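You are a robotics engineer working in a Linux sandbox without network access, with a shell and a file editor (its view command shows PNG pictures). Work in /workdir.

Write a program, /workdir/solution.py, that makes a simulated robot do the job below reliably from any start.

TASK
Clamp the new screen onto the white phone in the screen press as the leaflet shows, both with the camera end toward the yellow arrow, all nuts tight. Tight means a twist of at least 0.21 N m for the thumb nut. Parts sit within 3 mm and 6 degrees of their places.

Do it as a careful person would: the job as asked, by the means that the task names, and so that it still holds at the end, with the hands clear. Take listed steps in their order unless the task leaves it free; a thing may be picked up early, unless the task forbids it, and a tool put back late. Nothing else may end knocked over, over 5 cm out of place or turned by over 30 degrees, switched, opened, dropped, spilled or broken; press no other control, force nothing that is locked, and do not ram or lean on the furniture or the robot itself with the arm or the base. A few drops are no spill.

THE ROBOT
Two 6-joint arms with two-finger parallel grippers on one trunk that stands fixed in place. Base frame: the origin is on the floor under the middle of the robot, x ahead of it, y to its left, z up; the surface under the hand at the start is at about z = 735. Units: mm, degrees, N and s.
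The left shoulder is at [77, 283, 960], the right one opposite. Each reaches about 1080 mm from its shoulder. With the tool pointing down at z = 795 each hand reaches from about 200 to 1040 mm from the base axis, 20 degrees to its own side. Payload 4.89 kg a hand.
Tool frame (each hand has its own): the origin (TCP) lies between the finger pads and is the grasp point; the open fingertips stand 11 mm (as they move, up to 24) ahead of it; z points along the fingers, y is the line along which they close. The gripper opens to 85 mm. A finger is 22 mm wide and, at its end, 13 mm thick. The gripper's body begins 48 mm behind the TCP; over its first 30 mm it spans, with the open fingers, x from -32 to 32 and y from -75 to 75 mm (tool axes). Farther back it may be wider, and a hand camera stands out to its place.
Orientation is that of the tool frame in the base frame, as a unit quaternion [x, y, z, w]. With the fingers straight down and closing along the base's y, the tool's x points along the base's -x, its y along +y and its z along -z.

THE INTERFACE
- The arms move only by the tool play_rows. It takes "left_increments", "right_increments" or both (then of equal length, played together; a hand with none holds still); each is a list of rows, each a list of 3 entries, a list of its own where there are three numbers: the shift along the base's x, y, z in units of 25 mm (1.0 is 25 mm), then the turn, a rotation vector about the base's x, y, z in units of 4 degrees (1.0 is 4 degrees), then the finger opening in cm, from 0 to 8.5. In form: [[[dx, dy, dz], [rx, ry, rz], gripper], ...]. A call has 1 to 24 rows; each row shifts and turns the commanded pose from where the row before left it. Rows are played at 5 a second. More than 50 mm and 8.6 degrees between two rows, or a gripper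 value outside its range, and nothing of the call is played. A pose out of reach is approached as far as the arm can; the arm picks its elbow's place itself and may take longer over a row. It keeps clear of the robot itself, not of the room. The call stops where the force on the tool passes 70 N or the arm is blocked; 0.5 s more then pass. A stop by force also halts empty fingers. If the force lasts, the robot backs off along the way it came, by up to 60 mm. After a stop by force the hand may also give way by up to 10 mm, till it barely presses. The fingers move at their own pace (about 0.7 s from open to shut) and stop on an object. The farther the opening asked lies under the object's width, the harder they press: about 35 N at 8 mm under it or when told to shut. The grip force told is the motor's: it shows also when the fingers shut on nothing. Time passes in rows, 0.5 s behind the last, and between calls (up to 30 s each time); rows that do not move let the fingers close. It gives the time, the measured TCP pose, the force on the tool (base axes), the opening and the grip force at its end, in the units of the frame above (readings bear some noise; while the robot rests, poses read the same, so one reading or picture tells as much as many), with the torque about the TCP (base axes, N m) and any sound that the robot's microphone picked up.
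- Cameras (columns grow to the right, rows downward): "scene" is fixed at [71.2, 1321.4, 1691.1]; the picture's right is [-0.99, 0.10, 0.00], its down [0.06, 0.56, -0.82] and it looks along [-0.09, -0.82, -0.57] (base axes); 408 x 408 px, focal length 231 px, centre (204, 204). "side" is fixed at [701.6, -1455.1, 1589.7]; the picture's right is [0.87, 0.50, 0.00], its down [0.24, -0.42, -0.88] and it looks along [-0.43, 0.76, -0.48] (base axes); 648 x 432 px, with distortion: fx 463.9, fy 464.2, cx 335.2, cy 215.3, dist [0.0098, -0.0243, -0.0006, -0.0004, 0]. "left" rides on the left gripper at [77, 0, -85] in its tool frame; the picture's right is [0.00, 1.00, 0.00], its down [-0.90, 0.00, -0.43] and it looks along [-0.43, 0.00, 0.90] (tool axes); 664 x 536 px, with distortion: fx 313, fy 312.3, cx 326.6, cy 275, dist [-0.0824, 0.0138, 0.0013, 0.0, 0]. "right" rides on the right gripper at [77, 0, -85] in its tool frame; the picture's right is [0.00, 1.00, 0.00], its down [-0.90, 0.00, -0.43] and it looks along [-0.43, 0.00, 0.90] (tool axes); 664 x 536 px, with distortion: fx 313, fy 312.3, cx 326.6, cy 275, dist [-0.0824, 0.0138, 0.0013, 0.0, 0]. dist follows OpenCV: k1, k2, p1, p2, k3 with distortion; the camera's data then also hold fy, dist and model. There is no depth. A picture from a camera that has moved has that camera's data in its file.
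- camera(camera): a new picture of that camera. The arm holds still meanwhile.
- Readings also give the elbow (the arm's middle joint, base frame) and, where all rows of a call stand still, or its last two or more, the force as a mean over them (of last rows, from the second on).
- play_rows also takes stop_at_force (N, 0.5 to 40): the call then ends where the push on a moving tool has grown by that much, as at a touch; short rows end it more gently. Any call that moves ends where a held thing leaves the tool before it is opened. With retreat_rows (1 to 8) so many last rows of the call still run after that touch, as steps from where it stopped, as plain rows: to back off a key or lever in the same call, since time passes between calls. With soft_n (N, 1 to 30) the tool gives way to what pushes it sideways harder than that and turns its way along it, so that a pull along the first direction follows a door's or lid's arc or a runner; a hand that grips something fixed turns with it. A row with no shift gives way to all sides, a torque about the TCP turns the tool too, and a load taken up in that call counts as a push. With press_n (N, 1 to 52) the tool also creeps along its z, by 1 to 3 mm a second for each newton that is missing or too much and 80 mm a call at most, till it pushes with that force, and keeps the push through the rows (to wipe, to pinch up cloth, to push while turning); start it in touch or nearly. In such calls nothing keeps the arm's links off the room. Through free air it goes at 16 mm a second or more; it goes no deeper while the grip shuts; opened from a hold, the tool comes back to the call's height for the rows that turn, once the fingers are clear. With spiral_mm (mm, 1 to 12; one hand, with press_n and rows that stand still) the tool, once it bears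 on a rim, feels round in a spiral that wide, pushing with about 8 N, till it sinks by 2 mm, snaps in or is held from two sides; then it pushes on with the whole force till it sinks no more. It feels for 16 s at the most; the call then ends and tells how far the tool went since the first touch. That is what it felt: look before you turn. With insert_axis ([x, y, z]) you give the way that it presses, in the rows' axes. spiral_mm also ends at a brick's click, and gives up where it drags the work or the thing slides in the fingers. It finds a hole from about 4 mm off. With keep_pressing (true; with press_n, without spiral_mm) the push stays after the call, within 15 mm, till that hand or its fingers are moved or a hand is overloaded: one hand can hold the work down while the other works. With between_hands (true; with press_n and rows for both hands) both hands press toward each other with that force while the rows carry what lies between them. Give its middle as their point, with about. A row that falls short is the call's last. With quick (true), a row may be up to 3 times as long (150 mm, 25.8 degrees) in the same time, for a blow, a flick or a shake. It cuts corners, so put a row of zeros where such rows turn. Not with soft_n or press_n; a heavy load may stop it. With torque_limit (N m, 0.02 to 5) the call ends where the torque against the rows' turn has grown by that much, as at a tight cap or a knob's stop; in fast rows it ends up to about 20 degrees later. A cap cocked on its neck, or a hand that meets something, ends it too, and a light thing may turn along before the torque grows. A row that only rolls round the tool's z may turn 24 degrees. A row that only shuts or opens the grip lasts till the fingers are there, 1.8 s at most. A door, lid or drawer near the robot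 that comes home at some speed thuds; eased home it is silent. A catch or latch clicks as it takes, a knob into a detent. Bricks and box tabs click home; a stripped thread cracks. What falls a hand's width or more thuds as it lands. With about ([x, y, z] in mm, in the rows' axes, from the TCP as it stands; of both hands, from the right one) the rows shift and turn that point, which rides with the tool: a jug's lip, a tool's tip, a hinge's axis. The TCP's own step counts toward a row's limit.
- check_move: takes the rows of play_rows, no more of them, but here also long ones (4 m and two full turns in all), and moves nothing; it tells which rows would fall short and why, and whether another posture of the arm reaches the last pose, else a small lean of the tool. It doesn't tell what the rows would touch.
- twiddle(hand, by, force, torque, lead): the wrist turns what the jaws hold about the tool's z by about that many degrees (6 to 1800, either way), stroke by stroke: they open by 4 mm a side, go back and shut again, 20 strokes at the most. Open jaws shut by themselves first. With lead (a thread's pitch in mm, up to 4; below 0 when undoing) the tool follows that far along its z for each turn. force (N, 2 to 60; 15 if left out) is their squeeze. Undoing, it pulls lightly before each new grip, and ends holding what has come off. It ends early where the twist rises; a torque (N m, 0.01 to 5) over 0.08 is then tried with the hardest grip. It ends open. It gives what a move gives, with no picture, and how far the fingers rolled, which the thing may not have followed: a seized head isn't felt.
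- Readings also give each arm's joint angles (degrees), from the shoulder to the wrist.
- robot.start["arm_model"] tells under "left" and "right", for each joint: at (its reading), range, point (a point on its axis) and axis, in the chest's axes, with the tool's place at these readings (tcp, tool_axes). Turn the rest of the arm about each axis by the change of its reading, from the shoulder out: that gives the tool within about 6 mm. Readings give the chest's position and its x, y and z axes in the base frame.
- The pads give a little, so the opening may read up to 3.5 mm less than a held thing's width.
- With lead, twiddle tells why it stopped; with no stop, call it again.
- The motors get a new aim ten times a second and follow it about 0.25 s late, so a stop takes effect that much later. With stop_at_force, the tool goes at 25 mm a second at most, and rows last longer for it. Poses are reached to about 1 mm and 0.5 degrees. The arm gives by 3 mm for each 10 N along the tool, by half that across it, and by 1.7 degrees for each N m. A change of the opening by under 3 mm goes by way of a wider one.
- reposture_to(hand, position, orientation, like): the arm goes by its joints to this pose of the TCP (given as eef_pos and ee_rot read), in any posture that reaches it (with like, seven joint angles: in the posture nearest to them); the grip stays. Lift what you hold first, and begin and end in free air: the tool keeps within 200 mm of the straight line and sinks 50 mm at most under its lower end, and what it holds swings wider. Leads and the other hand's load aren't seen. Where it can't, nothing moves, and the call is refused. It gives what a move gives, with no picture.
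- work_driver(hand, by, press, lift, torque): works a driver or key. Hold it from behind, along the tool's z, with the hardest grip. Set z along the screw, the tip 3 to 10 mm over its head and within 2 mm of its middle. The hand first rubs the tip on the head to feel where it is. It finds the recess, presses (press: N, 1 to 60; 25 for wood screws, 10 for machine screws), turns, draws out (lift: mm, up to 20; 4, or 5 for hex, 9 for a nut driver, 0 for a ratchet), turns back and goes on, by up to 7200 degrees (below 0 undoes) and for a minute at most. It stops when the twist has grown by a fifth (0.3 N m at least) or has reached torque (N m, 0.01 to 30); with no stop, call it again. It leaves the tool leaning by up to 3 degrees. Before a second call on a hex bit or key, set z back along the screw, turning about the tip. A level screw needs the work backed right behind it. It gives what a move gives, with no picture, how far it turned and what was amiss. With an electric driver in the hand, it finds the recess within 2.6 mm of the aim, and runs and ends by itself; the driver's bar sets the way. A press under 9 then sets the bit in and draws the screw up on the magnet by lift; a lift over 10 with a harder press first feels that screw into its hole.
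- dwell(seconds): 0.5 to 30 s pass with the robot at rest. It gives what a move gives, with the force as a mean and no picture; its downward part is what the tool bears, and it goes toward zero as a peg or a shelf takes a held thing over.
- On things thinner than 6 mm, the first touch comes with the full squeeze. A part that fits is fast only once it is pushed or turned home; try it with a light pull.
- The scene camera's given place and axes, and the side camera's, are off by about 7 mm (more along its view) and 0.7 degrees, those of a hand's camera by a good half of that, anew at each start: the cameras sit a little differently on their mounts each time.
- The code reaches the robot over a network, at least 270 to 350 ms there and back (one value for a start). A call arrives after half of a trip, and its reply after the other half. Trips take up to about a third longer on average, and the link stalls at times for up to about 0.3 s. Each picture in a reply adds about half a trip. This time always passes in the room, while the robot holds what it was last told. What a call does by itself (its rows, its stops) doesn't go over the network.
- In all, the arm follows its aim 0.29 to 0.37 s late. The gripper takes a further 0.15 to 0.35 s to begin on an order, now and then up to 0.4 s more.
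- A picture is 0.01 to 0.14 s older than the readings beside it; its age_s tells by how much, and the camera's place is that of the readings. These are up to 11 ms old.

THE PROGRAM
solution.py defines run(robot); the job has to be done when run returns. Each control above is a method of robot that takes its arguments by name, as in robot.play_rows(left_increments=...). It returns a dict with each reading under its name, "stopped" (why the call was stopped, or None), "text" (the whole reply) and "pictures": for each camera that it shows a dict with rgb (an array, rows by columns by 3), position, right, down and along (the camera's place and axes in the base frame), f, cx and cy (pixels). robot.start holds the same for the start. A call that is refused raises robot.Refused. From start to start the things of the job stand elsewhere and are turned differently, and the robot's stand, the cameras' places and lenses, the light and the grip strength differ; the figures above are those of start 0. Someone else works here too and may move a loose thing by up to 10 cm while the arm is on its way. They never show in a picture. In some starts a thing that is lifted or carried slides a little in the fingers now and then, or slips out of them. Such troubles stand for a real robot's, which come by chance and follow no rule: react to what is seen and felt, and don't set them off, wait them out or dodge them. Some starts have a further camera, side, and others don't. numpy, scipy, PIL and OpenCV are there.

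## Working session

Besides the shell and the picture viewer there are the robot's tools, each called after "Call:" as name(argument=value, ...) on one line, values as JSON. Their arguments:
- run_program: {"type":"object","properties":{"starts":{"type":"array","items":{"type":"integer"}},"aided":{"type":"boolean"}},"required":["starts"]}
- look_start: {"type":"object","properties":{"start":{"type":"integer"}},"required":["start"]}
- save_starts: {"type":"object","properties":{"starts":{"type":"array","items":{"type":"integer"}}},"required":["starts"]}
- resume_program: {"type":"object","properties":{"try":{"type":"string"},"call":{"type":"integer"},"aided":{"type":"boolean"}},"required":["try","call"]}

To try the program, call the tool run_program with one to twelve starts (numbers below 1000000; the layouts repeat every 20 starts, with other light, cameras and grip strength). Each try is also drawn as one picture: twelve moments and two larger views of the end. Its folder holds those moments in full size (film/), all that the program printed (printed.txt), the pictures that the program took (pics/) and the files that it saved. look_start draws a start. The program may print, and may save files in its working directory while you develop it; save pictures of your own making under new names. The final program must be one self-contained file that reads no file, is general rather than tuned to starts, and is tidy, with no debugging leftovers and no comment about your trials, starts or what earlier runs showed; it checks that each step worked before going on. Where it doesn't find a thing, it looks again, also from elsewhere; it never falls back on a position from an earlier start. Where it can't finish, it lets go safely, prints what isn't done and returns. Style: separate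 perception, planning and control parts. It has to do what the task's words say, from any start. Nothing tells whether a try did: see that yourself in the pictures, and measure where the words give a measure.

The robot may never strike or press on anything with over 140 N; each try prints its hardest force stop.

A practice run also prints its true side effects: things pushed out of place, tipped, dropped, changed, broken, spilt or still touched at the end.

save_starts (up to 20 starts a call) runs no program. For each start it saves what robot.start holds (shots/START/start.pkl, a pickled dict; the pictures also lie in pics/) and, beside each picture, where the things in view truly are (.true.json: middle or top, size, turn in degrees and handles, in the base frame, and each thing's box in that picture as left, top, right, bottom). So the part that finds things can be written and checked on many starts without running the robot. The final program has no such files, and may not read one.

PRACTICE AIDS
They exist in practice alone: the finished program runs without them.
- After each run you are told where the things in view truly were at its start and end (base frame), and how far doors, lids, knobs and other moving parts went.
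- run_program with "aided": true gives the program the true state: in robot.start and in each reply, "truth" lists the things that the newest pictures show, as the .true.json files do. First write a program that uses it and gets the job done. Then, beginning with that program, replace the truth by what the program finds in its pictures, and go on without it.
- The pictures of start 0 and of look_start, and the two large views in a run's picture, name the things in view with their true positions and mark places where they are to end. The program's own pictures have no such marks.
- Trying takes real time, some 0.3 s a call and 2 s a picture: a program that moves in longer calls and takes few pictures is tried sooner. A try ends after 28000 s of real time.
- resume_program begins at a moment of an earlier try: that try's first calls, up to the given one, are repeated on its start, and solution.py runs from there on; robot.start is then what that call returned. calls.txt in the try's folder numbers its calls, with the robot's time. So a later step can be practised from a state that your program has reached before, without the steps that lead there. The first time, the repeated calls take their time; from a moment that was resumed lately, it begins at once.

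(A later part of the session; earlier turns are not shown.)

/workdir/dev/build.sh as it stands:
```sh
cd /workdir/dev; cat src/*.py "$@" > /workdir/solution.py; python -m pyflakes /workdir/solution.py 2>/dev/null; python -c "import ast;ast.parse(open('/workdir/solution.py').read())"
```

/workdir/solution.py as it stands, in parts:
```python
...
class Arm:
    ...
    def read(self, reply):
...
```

```bash
cd /workdir; cat dev/src/70_job*
```

```text
# =============================================================================
# Control: looking, handling and the job itself
# =============================================================================

HIGH = 1070.0               # a height of the TCP that clears all on the table


def locate_mat(robot, arms):
    """The mat's rough pose from the first pictures; if they do not show it, the hands look around."""
    pictures = robot.start["pictures"]
    views = [View(pictures["scene"])] + [arm.view_of(pictures[arm.side]) for arm in arms]
    for arm, heading in itertools.product(arms, (0, 60, -60, 0)):
        mat = find_mat(views, TABLE_HEIGHT + MAT.height)
        if mat:
            return mat
        arm.move(Pose(downward(heading), arm.aim.p))
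        views.append(arm.look())
    raise Setback("the mat with the press is not to be seen")


def stations(arm):
    """An arm's pose beside the mat, and the one so far out that its shoulder is turned away from the mat too."""
    side = np.sign(arm.chain.points[0, 1])
    return Pose(downward(0), (480, 600 * side, HIGH)), Pose(downward(90 * side), (100, 880 * side, HIGH))


def park(arm):
    raised = Pose(downward(0), (np.clip(arm.aim.p[0], 450, 600), arm.aim.p[1], max(arm.aim.p[2], 890)))
    arm.move(raised, raised.at_height(HIGH), *stations(arm))


class Scout:
    """Takes the hand's camera around and keeps the bench up to date."""

    def __init__(self, arm, bench):
        self.arm, self.bench, self.rounds = arm, bench, 0

    def look_from(self, choices):
        """A view from the first reachable pose of each list."""
        views = [self.arm.look() for poses in choices if any(map(self.arm.travel, filter(self.arm.reaches, poses)))]
        return views or [self.arm.look()]

    def survey(self):
        """Look the whole mat over, and the press from three sides."""
        bench = self.bench
        self.arm.asked_opening = FULL_OPENING
        for _ in range(4):
            views = self.look_from(survey_viewpoints(bench.mat, self.rounds))
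            self.rounds += 1
            if not bench.find_press(views):
                bench.lay_mat(find_mat(views, bench.level) or bench.mat)
                continue
            views += self.look_from(press_viewpoints(bench.press))
            if bench.place_press(self.arm.mount, views):
                bench.measure_mat(views)
                bench.loose = [thing for thing in bench.loose if thing.quality > 0.8]
                bench.update(views)
                bench.find_lost()
                return
        raise Setback("the press is not to be seen")

    def glance(self):
        """Bring what the camera sees from here up to date."""
        view, bench = self.arm.look(), self.bench
        if share_in_sight(Thing(PRESS, bench.press), view) > 0.7 and not bench.measure_press([view]):
            raise Setback("the press is not where it was")
        bench.update([view])

    def check_seat(self, seat):
        """Look down on a seat; gives the part in it."""
        view = self.arm.look()
        part = self.bench.placed(seat).body(0.5)
        seen = self.bench.measure_press([view], [part]) and self.bench.seen_in(seat, [view])
        if not seen:
            raise Setback(f"the {seat.kind.name} is not seen in its place")
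        return seen


class Handler:
    """What the hand does with the parts."""

    def __init__(self, arm, bench):
        self.arm, self.bench = arm, bench

    def hover(self, plan):
        self.arm.asked_opening = max(plan.opening, 30.0)
        if not self.arm.travel(plan.hover):
            raise Setback(f"the arm finds no way to the {plan.thing.kind.name}")

    def rise(self):
        """Straight up, slowly at first, until the hand clears the press."""
        arm, height = self.arm, self.bench.level + HOVER_HEIGHT
        if arm.aim.p[2] < height + 20:
            steps = [arm.aim.raised(6), arm.aim.raised(12), arm.aim.raised(24)]
            arm.move(*steps, arm.aim.at_height(max(height, arm.aim.p[2] + 45)))

    def close_in(self, plan):
        """Bring the fingertips down to just over the thing."""
        arm = self.arm
        if arm.asked_opening != plan.opening:
            arm.grip(plan.opening)
        arm.move(plan.standoff.at_height(arm.aim.p[2]))
        if arm.feel(plan.standoff, 5, step=4):
            raise Setback(f"the hand met something on its way down to the {plan.thing.kind.name}")
        arm.settle(plan.standoff, 0.7)

    def reach_down(self, plan):
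        """Put the fingers down beside the thing; where they cannot go deep, feel for what it lies on."""
        arm, name, shallow = self.arm, plan.thing.kind.name, plan.depth < 3.4
        self.close_in(plan)
        if arm.feel(plan.at_depth(plan.depth + shallow * (plan.swing + 3.5)), 4):
            if plan.depth_at(arm.pose) - plan.swing < min(0.4 * plan.depth, plan.depth - 2):
                raise Setback(f"the fingers did not get down beside the {name}")
            bite = 1.0 if shallow and plan.swing else -0.2
            arm.move(arm.pose.shifted((bite - plan.swing) * plan.top.R[:, 2]))
        elif abs(plan.depth_at(arm.pose) - plan.depth) > 0.8:
            arm.move(plan.pose)

    def pick(self, grasp):
        arm, kind = self.arm, grasp.thing.kind
        self.bench.failures.append((grasp.thing, grasp.pose))      # until it has worked
        self.reach_down(grasp)
        arm.grip(max(grasp.width - 9, 0.0))
        if not arm.grips(grasp.width):
            arm.grip(grasp.opening)
            raise Setback(f"the fingers did not close on the {kind.name}")
        held = Thing(kind, Pose(grasp.held().pose.R, arm.pose.inverse().apply(grasp.face.p)))
        arm.held, arm.held_width = Thing(kind, held.pose.shifted(held.middle * [0, -1, 0])), grasp.width
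        if arm.feel(grasp.pose.raised(10), 12, step=4):
            arm.held = None
            arm.grip(grasp.opening)
            raise Setback(f"the {kind.name} does not come up")
        self.bench.loose.remove(grasp.thing)
        self.bench.failures.pop()

    def shove(self, push):
        """Push a thing along the mat, or over; it stops at whatever resists."""
        arm, thing = self.arm, push.thing
        self.bench.failures.append((Thing(thing.kind, thing.pose), push.pose))      # counts only if it stays there
        self.reach_down(push)
        start = arm.aim
        arm.feel(start.shifted(push.way), 12, step=4)
        thing.pose = thing.pose.shifted(0.9 * (arm.aim.p - start.p))
        arm.move(arm.aim.shifted(-3 * push.way / np.linalg.norm(push.way)))
        self.rise()
        arm.grip(FULL_OPENING)

    def draw_out(self, drag):
        """Press the fingertips lightly on a thing and take it along."""
        arm = self.arm
        self.bench.failures.append((drag.thing, drag.pose))
        self.close_in(drag)
        arm.feel(drag.pose, 4)
        arm.wipe(drag.way)
        self.rise()

    def carry(self, goals, rise, terrain):
        """Take the held thing to at least `rise` above the best of the tool poses; gives that pose."""
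        arm = self.arm
        for goal in sorted(goals, key=arm.effort):
            above = goal.raised(rise)
            if arm.reaches(goal) and arm.reaches(above):
                hang = max(pose.p[2] - arm.held.kind.body(pose @ arm.held.pose)[:, 2].min() for pose in (arm.aim, goal))
                hang = max(hang, tip_reach(arm.opening)) + 0.05 * arm.held.kind.length      # a long part may droop
                path = carrying_path(arm.waypoints([above], 35), hang, terrain)
                retreat = retreat_from(goal, arm.held)
                if arm.can_follow(*path[::4], goal, retreat, retreat.at_height(self.bench.level + HOVER_HEIGHT)):
                    arm.move(*path)
                    return goal
        return None

    def release(self):
        """Let go and rise; a thing that is to tip over gets room for that first."""
        arm = self.arm
        held, arm.held = arm.held, None
        arm.grip(min(arm.held_width + (25 if can_be_tipped(held) else 9), FULL_OPENING))
        if can_be_tipped(held):
            arm.move(retreat_from(arm.aim, held), step=8)
        self.rise()

    def lay_down(self, height):
        """Lower the held thing onto whatever is below it, expected with the TCP at `height`, and let go."""
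        arm = self.arm
        if not arm.feel(arm.aim.at_height(height + 12), 9, step=4):
            arm.feel(arm.aim.at_height(height - 4), 4)
        self.bench.loose.append(Thing(arm.held.kind, arm.load().pose, MIN_QUALITY))
        self.release()

    def set_aside(self, origin, rise=18.0):
        """Lay the held thing down on a free spot of the mat, away from `origin`."""
        held, terrain = self.arm.held, Terrain(self.bench)
        rise = CLUTTER_HEIGHT if can_be_tipped(held) else rise
        for spot in free_spots(held.kind, origin, terrain):
            goal = self.carry(poses_to_let_go(held, self.arm.held_width, spot, terrain), rise, terrain)
            if goal:
                return self.lay_down(goal.p[2])
        raise Setback(f"there is no room to lay the {held.kind.name} down")

    def measure_load(self, view):
        """The held part as a view shows it."""
        kind, expected = self.arm.held.kind, self.arm.load().pose
        spread = (4, 1, 1, 1, 2, 3) if kind.is_round else (5, 1.5, 4, 4, 5, 2)
        seen = fit_pose(kind, expected, [view], spread, WIDE[1:])
        if seen.quality < 0.7:
            seen = clearest([seen, fit_pose(kind, expected, [view], LOOSE, (16, 11) + WIDE)])
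        return seen

    def aim_at(self, seat):
        """Measure the held part and the press in one picture; gives the tool pose that seats the part."""
        arm, bench, kind = self.arm, self.bench, seat.kind
        view = arm.look()
        seen = self.measure_load(view)
        if seen.quality < 0.55:
            raise Setback(f"the {kind.name} is not seen in the fingers")
        arm.held = Thing(kind, arm.pose.inverse() @ seen.pose)
        if not bench.measure_press([view], [seen.body(1)]):
            raise Setback("the press is not where it was")
        goal = min(tool_poses_for(arm.held, bench.placed(seat)), key=lambda pose: pose.gap_to(arm.pose)[1])
        if goal.tilt < 2:
            goal = Pose(downward(goal.heading), goal.p)
            goal = goal.shifted(bench.placed(seat).pose.p - goal.apply(laid_flat(arm.held).p))
        if not clears_hand(goal, kind.width, Terrain(bench)):
            raise Setback(f"the {kind.name} sits too far askew in the fingers")
        return goal

    def catches_on_guides(self, height):
        """Lower a layer by `height` to between the guides; tells whether one of them tipped it in the fingers."""
        arm = self.arm
        arm.feel(arm.aim.raised(-height), 10)
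        seen = self.measure_load(arm.look())
        return abs(turn_vector(arm.load().pose.R.T @ seen.pose.R)[1]) > 2.5

    def push_home(self, goal, enough):
        """Lower the held part until at most `enough` is left, or as far as it goes; gives what is left."""
        self.arm.feel(self.arm.aim.at_height(goal.p[2] - 2.5), 10, expected_within=enough + 2.5)
        return self.arm.pose.p[2] - goal.p[2]

    def insert(self, seat):
        """Bring the held part into its seat, a nut onto its thread; the fingers keep hold of it."""
        arm, bench, kind = self.arm, self.bench, seat.kind
        bottom = seat.pose.p[2] - kind.height
        entry = (GUIDE.height if kind in LAYERS else STUD.height) - bottom + 2
        if not self.carry(tool_poses_for(arm.held, bench.placed(seat)), STUD.height - bottom + 7, Terrain(bench)):
            raise Setback(f"the arm cannot bring the {kind.name} to its place")
        goal = self.aim_at(seat)
        for attempt in range(4):
            if kind in LAYERS or attempt or goal.tilt > 2 or np.linalg.norm((goal.p - arm.pose.p)[:2]) > 4:
                arm.move(goal.at_height(max(arm.aim.p[2], goal.p[2] + entry + 2)), goal.raised(entry + 2), step=15)
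                goal = self.aim_at(seat)
            arm.settle(goal.raised(entry))
            if not (kind is SCREEN and self.catches_on_guides(entry - 6)):
                fingertips = goal.apply([(x, 0, tip_reach(kind.width)) for x in (-11, 11)])[:, 2].min()
                home = THREAD_ENTRY if kind is NUT else max(0.0, bench.press.p[2] + bottom - fingertips)
                left = self.push_home(goal, home + 1.5)
                if attempt and left > max(home + 2.5, entry - 6):
                    arm.feel_for_hole()
                    left = self.push_home(goal, home + 1.5)
                if left < home + 2.5:
                    return
            arm.move(arm.aim.at_height(goal.p[2] + entry + 2), step=6)
        raise Setback(f"the {kind.name} does not go into its place")

    def screw(self, depth, torque):
        """Turn the nut between the fingers down by `depth`, or until it resists with the torque,
        and rise from it. Gives the twist that was reached and how far the nut can have gone down."""
        wanted, turned, twists = 360 * depth / THREAD_PITCH, 0.0, [0.0]
        while wanted - turned > 20 and max(twists) < torque and np.count_nonzero(twists) < 3:
            rolled, twist = self.arm.twiddle(min(wanted - turned, 1800), torque)
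            turned += rolled
            twists.append(twist)
        self.rise()
        return max(twists), THREAD_PITCH * turned / 360


class Job:
    """The leaflet's steps in their order, each checked and, if need be, tried again."""

    ATTEMPTS = 8
    SNUG, ENOUGH, TIGHT = 0.08, 0.23, 0.3       # N m
    STAYED_PUT = 0.7        # a nut that goes down by less hardly eases its neighbours

    def __init__(self, robot, arms, bench):
        self.robot, self.bench, self.seats = robot, bench, seats()
        self.employ(*(arms[::-1] if bench.mat.p[1] > 0 else arms))

    def employ(self, arm, idle):
        self.arm, self.idle = arm, idle
        self.scout, self.hand = Scout(arm, self.bench), Handler(arm, self.bench)

    def choose_arm(self, *groups):
        """Change arms if only the idle one commands a thing of a group; the earlier groups decide."""
        working, idle = ([any(map(arm.commands, things)) for things in groups] for arm in (self.arm, self.idle))
        if idle > working:
            park(self.arm)
            self.employ(self.idle, self.arm)
            self.arm.move(stations(self.arm)[0])
            self.scout.survey()

    def run(self):
        park(self.idle)
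        for seat in self.seats:
            self.persist(self.fit_nut if seat.kind is NUT else self.fit_part, seat)
        self.tighten_nuts()

    def left_undone(self):
        empty = [seat for seat in self.seats if seat not in self.bench.mounted]
        return [f"fit the {seat.kind.name}" for seat in empty] + ["tighten the nuts"]

    def persist(self, step, seat):
        """Do a step; after a setback, take stock and begin it anew."""
        for attempt in range(self.ATTEMPTS):
            try:
                if attempt:
                    self.take_stock(seat)
                return step(seat)
            except (*TROUBLES, self.robot.Refused) as setback:
                print(f"Setback with the {seat.kind.name}: {setback}")
        raise Setback(f"no success with the {seat.kind.name} in {self.ATTEMPTS} attempts")

    def get_clear(self):
        """Empty the hand and take it up from the bench."""
        arm = self.arm
        if arm.squeeze > 8 and not arm.held:
            arm.grip(min(arm.opening + 9, FULL_OPENING))
        self.hand.rise()
        if arm.held:
            self.hand.set_aside(self.bench.press, rise=CLUTTER_HEIGHT)

    def take_stock(self, seat):
        """Get clear and look everything over; the part may have dropped into its seat, or anywhere."""
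        bench = self.bench
        self.get_clear()
        self.scout.survey()
        if seat not in bench.mounted and bench.seen_in(seat, bench.views):
            bench.mount(seat)

    def fetch(self, seat):
        """Take the part for a seat in hand, first moving whatever is in its way."""
        bench, moved, surveyed, looked = self.bench, [], False, False
        for _ in range(24):
            if not bench.of_kind(seat.kind) and not surveyed:
                self.scout.survey()
                surveyed = True
            wanted = [thing for part in bench.next_of_kind(seat.kind) for thing in uppermost(part, bench)]
            self.choose_arm(wanted, [bench.placed(seat)])
            plan, leads_to_seat = next_move(bench.placed(seat), self.arm, bench, moved)
            if plan is None:
                break
            if not (looked and self.arm.is_near(plan.hover)):
                self.hand.hover(plan)
                self.scout.glance()
                looked = True
            elif leads_to_seat:
                return self.hand.pick(plan)
            else:
                self.shift(plan)
                moved, surveyed, looked = moved + [plan.thing.kind], may_tumble(plan), False
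        raise Setback("it is not to be found within reach")

    def shift(self, plan):
        """Move a thing elsewhere or turn it face up, and see how it lies then."""
        if isinstance(plan, Push):
            self.hand.shove(plan)
        elif isinstance(plan, Drag):
            self.hand.draw_out(plan)
        else:
            self.hand.pick(plan)
            self.hand.set_aside(plan.thing.pose)
        if may_tumble(plan):
            self.scout.survey()
        else:
            self.scout.glance()

    def fit_part(self, seat):
        if seat not in self.bench.mounted:
            self.fetch(seat)
            self.hand.insert(seat)
            self.hand.release()
            self.scout.check_seat(seat)
            self.bench.mount(seat)

    def fit_nut(self, seat):
        """Run a nut down until it nearly bears; any farther, it would lever up the bar's other end."""
        if seat not in self.bench.mounted:
            self.fetch(seat)
            self.hand.insert(seat)
            self.hand.screw(THREAD_ENTRY - 0.4, self.SNUG)
        else:
            self.hand.hover(self.grasp_on(self.bench.placed(seat)))
        for _ in range(3):
            nut = self.scout.check_seat(seat)
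            self.bench.mount(seat)
            height = nut.pose.p[2] - self.bench.placed(seat).pose.p[2]
            if height < 2.2:
                return
            self.turn_nut(nut, min(height, THREAD_ENTRY) - 1, self.SNUG)
        raise Setback("it does not run down its thread")

    def grasp_on(self, nut):
        grasps = grasps_of(Thing(NUT, nut.pose.levelled()), self.bench)
        grasp, _ = cheapest([(0, grasp, None) for grasp in grasps], self.arm)
        if grasp is None:
            raise Setback("the fingers have no room beside it")
        return grasp

    def turn_nut(self, nut, depth, torque):
        self.hand.reach_down(self.grasp_on(nut))
        return self.hand.screw(depth, torque)

    def tighten(self, seat):
        """Turn a mounted nut tight; gives how far it has gone down, as both the fingers and the camera tell."""
        self.choose_arm([self.bench.placed(seat)])
        self.hand.hover(self.grasp_on(self.bench.placed(seat)))
        nut = self.scout.check_seat(seat)
        twist, lead = self.turn_nut(nut, 4.0, self.TIGHT)
        if twist < self.ENOUGH:
            raise Setback(f"it does not draw tight, but turns at {twist:.2f} N m")
        return min(lead, nut.pose.p[2] - self.scout.check_seat(seat).pose.p[2])

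    def tighten_nuts(self):
        """Go round crosswise until no nut gives any more, since each one eases its neighbours."""
        nuts = [seat for seat in self.seats if seat.kind is NUT]
        for _ in range(5):
            if max([self.persist(self.tighten, seat) for seat in nuts]) < self.STAYED_PUT:
                return
        raise Setback("the nuts keep giving")

    def withdraw(self):
        """Leave the bench with empty hands."""
        try:
            self.get_clear()
        except Setback:
            if self.arm.held:
                self.hand.lay_down(self.bench.level + 10)
        park(self.arm)


def run(robot):
    job = None
    try:
        arms = [Arm(robot, "right"), Arm(robot, "left")]
        job = Job(robot, arms, Bench(locate_mat(robot, arms)))
        job.run()
        print("The screen is clamped onto the phone and all four nuts are tight.")
    except (*TROUBLES, robot.Refused) as setback:
        print(f"Stopped: {setback}. Not done: {', '.join(job.left_undone()) if job else 'the whole job'}.")
    try:
        if job:
            job.withdraw()
    except (*TROUBLES, robot.Refused) as setback:
        print(f"The hand could not be drawn back: {setback}.")
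```

```bash
cd /workdir; grep -n "def carrying_path" -A40 dev/src/50_plan.py; tail -60 runs/038_start179/printed.txt | cut -c1-220
```

```text
463:def carrying_path(straight, hang, terrain):
464-    """A straight path raised in one arch over all that stands near it; `hang` is the load's reach below the TCP."""
465-    heights = np.array([terrain.highest_near(pose.p, 95) + hang + 10 for pose in straight])
466-    heights[[0, -1]] = np.maximum(heights[[0, -1]], [straight[0].p[2], straight[-1].p[2]])
467-    heights = np.minimum(np.maximum.accumulate(heights), np.maximum.accumulate(heights[::-1])[::-1])
468-    for k in range(len(heights) - 2, 0, -1):
469-        heights[k] = max(heights[k], heights[k + 1] - 15)
470-    return [pose.at_height(height) for pose, height in zip(straight, heights)]
Setback with the red bed: the fingers did not get down beside the red bed
Setback with the thumb nut: the thumb nut slipped out of the fingers
Setback with the thumb nut: it is not to be found within reach
Setback with the thumb nut: it is not to be found within reach
Setback with the thumb nut: it is not to be found within reach
Setback with the thumb nut: it is not to be found within reach
Setback with the thumb nut: it is not to be found within reach
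Setback with the thumb nut: it is not to be found within reach
Setback with the thumb nut: it is not to be found within reach
Stopped: no success with the thumb nut in 8 attempts. Not done: fit the thumb nut, tighten the nuts.
```

```bash
cd /workdir/dev; cp -r src src_v24; bash build.sh; cp /workdir/solution.py final_v24.py; cd /workdir; wc -l solution.py; awk 'length>120' solution.py | wc -l; python -m pyflakes solution.py; grep -n -i -E "truth|open\(|pickle|debug|imwrite|\.save|start [0-9]|trial|TODO|sleep" solution.py; grep -n "print(" solution.py; sed -n 1,40p solution.py
```

```text
2315 solution.py
0
321:    def footprint(self, margin=0.0):
331:        area, corners = cv2.intersectConvexConvex(self.footprint(margin).astype(np.float32),
332:                                                  other.footprint().astype(np.float32))
866:    crossing = within(other.footprint(), thing.pose.apply(thing.kind.edges[:, :3])) > 1.5
926:        return within(Thing(PRESS, self.press).footprint(), thing.middle) > 0
2181:                print(f"Setback with the {seat.kind.name}: {setback}")
2308:        print("The screen is clamped onto the phone and all four nuts are tight.")
2310:        print(f"Stopped: {setback}. Not done: {', '.join(job.left_undone()) if job else 'the whole job'}.")
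2315:        print(f"The hand could not be drawn back: {setback}.")
"""Clamps a new screen onto a phone in the screen press.

The parts go in as the leaflet shows: red bed, phone, screen, yellow pad, pressure plate, two cross bars,
four buffers and four thumb nuts, which are then tightened crosswise. Perception fits models of the parts
to the hand camera's pictures, planning chooses grasps and paths on a height map of the bench, and control
carries each step out by touch and checks it in a new picture.
"""

import functools
import itertools
import re

import cv2
import numpy as np
from scipy.spatial.transform import Rotation

# =============================================================================
# Geometry (millimetres and degrees throughout)
# =============================================================================

UP = np.array([0.0, 0.0, 1.0])
POINTING_DOWN = np.diag([-1.0, 1.0, -1.0])
HALF_TURN = (0, 0, 0, 0, 0, 180)


def turn(rotation_vector):
    return Rotation.from_rotvec(rotation_vector, degrees=True).as_matrix()


def turn_vector(matrix):
    return Rotation.from_matrix(matrix).as_rotvec(degrees=True)


def wrap(angle, period=360.0):
    return (angle + period / 2) % period - period / 2


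def downward(yaw, pitch=0.0):
    """Tool axes with the fingers down and the camera looking toward the heading `yaw`."""
    return turn([0, 0, yaw]) @ turn([0, pitch, 0]) @ POINTING_DOWN
python3.13: No module named pyflakes
```

```bash
cd /workdir; cat > /tmp/lint.py <<'E'
import ast, builtins, symtable, collections, re
src=open('solution.py').read(); tree=ast.parse(src)
top=symtable.symtable(src,'s','exec')
defined={s.get_name() for s in top.get_symbols() if s.is_assigned() or s.is_imported() or s.is_namespace()}
def walk(t):
    for s in t.get_symbols():
        if s.is_global() and s.is_referenced() and s.get_name() not in defined and not hasattr(builtins,s.get_name()):
            print('undefined',t.get_name(),s.get_name())
        if t.get_type()=='function' and s.is_local() and s.is_assigned() and not s.is_referenced() and not s.is_parameter() and s.get_name()!='_':
            if not any(s.get_name() in [x.get_name() for x in c.get_symbols()] for c in t.get_children()):
                print('unused local',t.get_name(),s.get_name())
    for c in t.get_children(): walk(c)
walk(top)
used=collections.Counter()
for n in ast.walk(tree):
    if isinstance(n,ast.Name) and isinstance(n.ctx,ast.Load): used[n.id]+=1
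    if isinstance(n,ast.Attribute) and isinstance(n.ctx,ast.Load): used[n.attr]+=1
print('unused top',[d for d in defined if not used[d]])
print('unused defs',[n.name for n in ast.walk(tree) if isinstance(n,ast.FunctionDef) and not used[n.name] and not n.name.startswith('__')])
print('attrs never read',{n.attr for n in ast.walk(tree) if isinstance(n,ast.Attribute) and isinstance(n.ctx,ast.Store) and not used[n.attr]})
print('calibrated' in re.findall(r'\.(\w+)',src))
E
python /tmp/lint.py
```

```text
unused local colour_patches points
unused local colour_patches shuffle
unused local skin is_buried
unused local hand_sections side
unused local errors pose
unused local colour_mask channels
unused local __init__ names
unused local __init__ view
unused local __init__ backdrop
unused local missing known
unused local next_of_kind stack
unused local find_lost backdrops
unused local survey_viewpoints frame
unused local survey_viewpoints shift
unused local survey_viewpoints x
unused local survey_viewpoints y
unused local press_viewpoints heading
unused local press_viewpoints pitch
unused local press_viewpoints distance
unused local grasps_of face
unused local grasps_of angle
unused local grasps_of stance
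unused local pushes_along bearing
unused local topplings_of axis
unused local topplings_of top
unused local topplings_of terrain
unused local next_move detour
unused local genexpr arm
unused top []
unused defs []
attrs never read set()
False
```

```bash
cd /workdir; python - <<'E'
import ast
tree=ast.parse(open('solution.py').read())
for f in ast.walk(tree):
    if isinstance(f,ast.FunctionDef):
        st={n.id for n in ast.walk(f) if isinstance(n,ast.Name) and isinstance(n.ctx,ast.Store)}|{a.arg for a in f.args.args}
        ld={n.id for n in ast.walk(f) if isinstance(n,ast.Name) and isinstance(n.ctx,ast.Load)}
        u=st-ld-{'_','self'}
        if u: print(f.name,u)
print('done')
E
cmp solution.py dev/final_v24.py && echo same
```

```text
done
same
```

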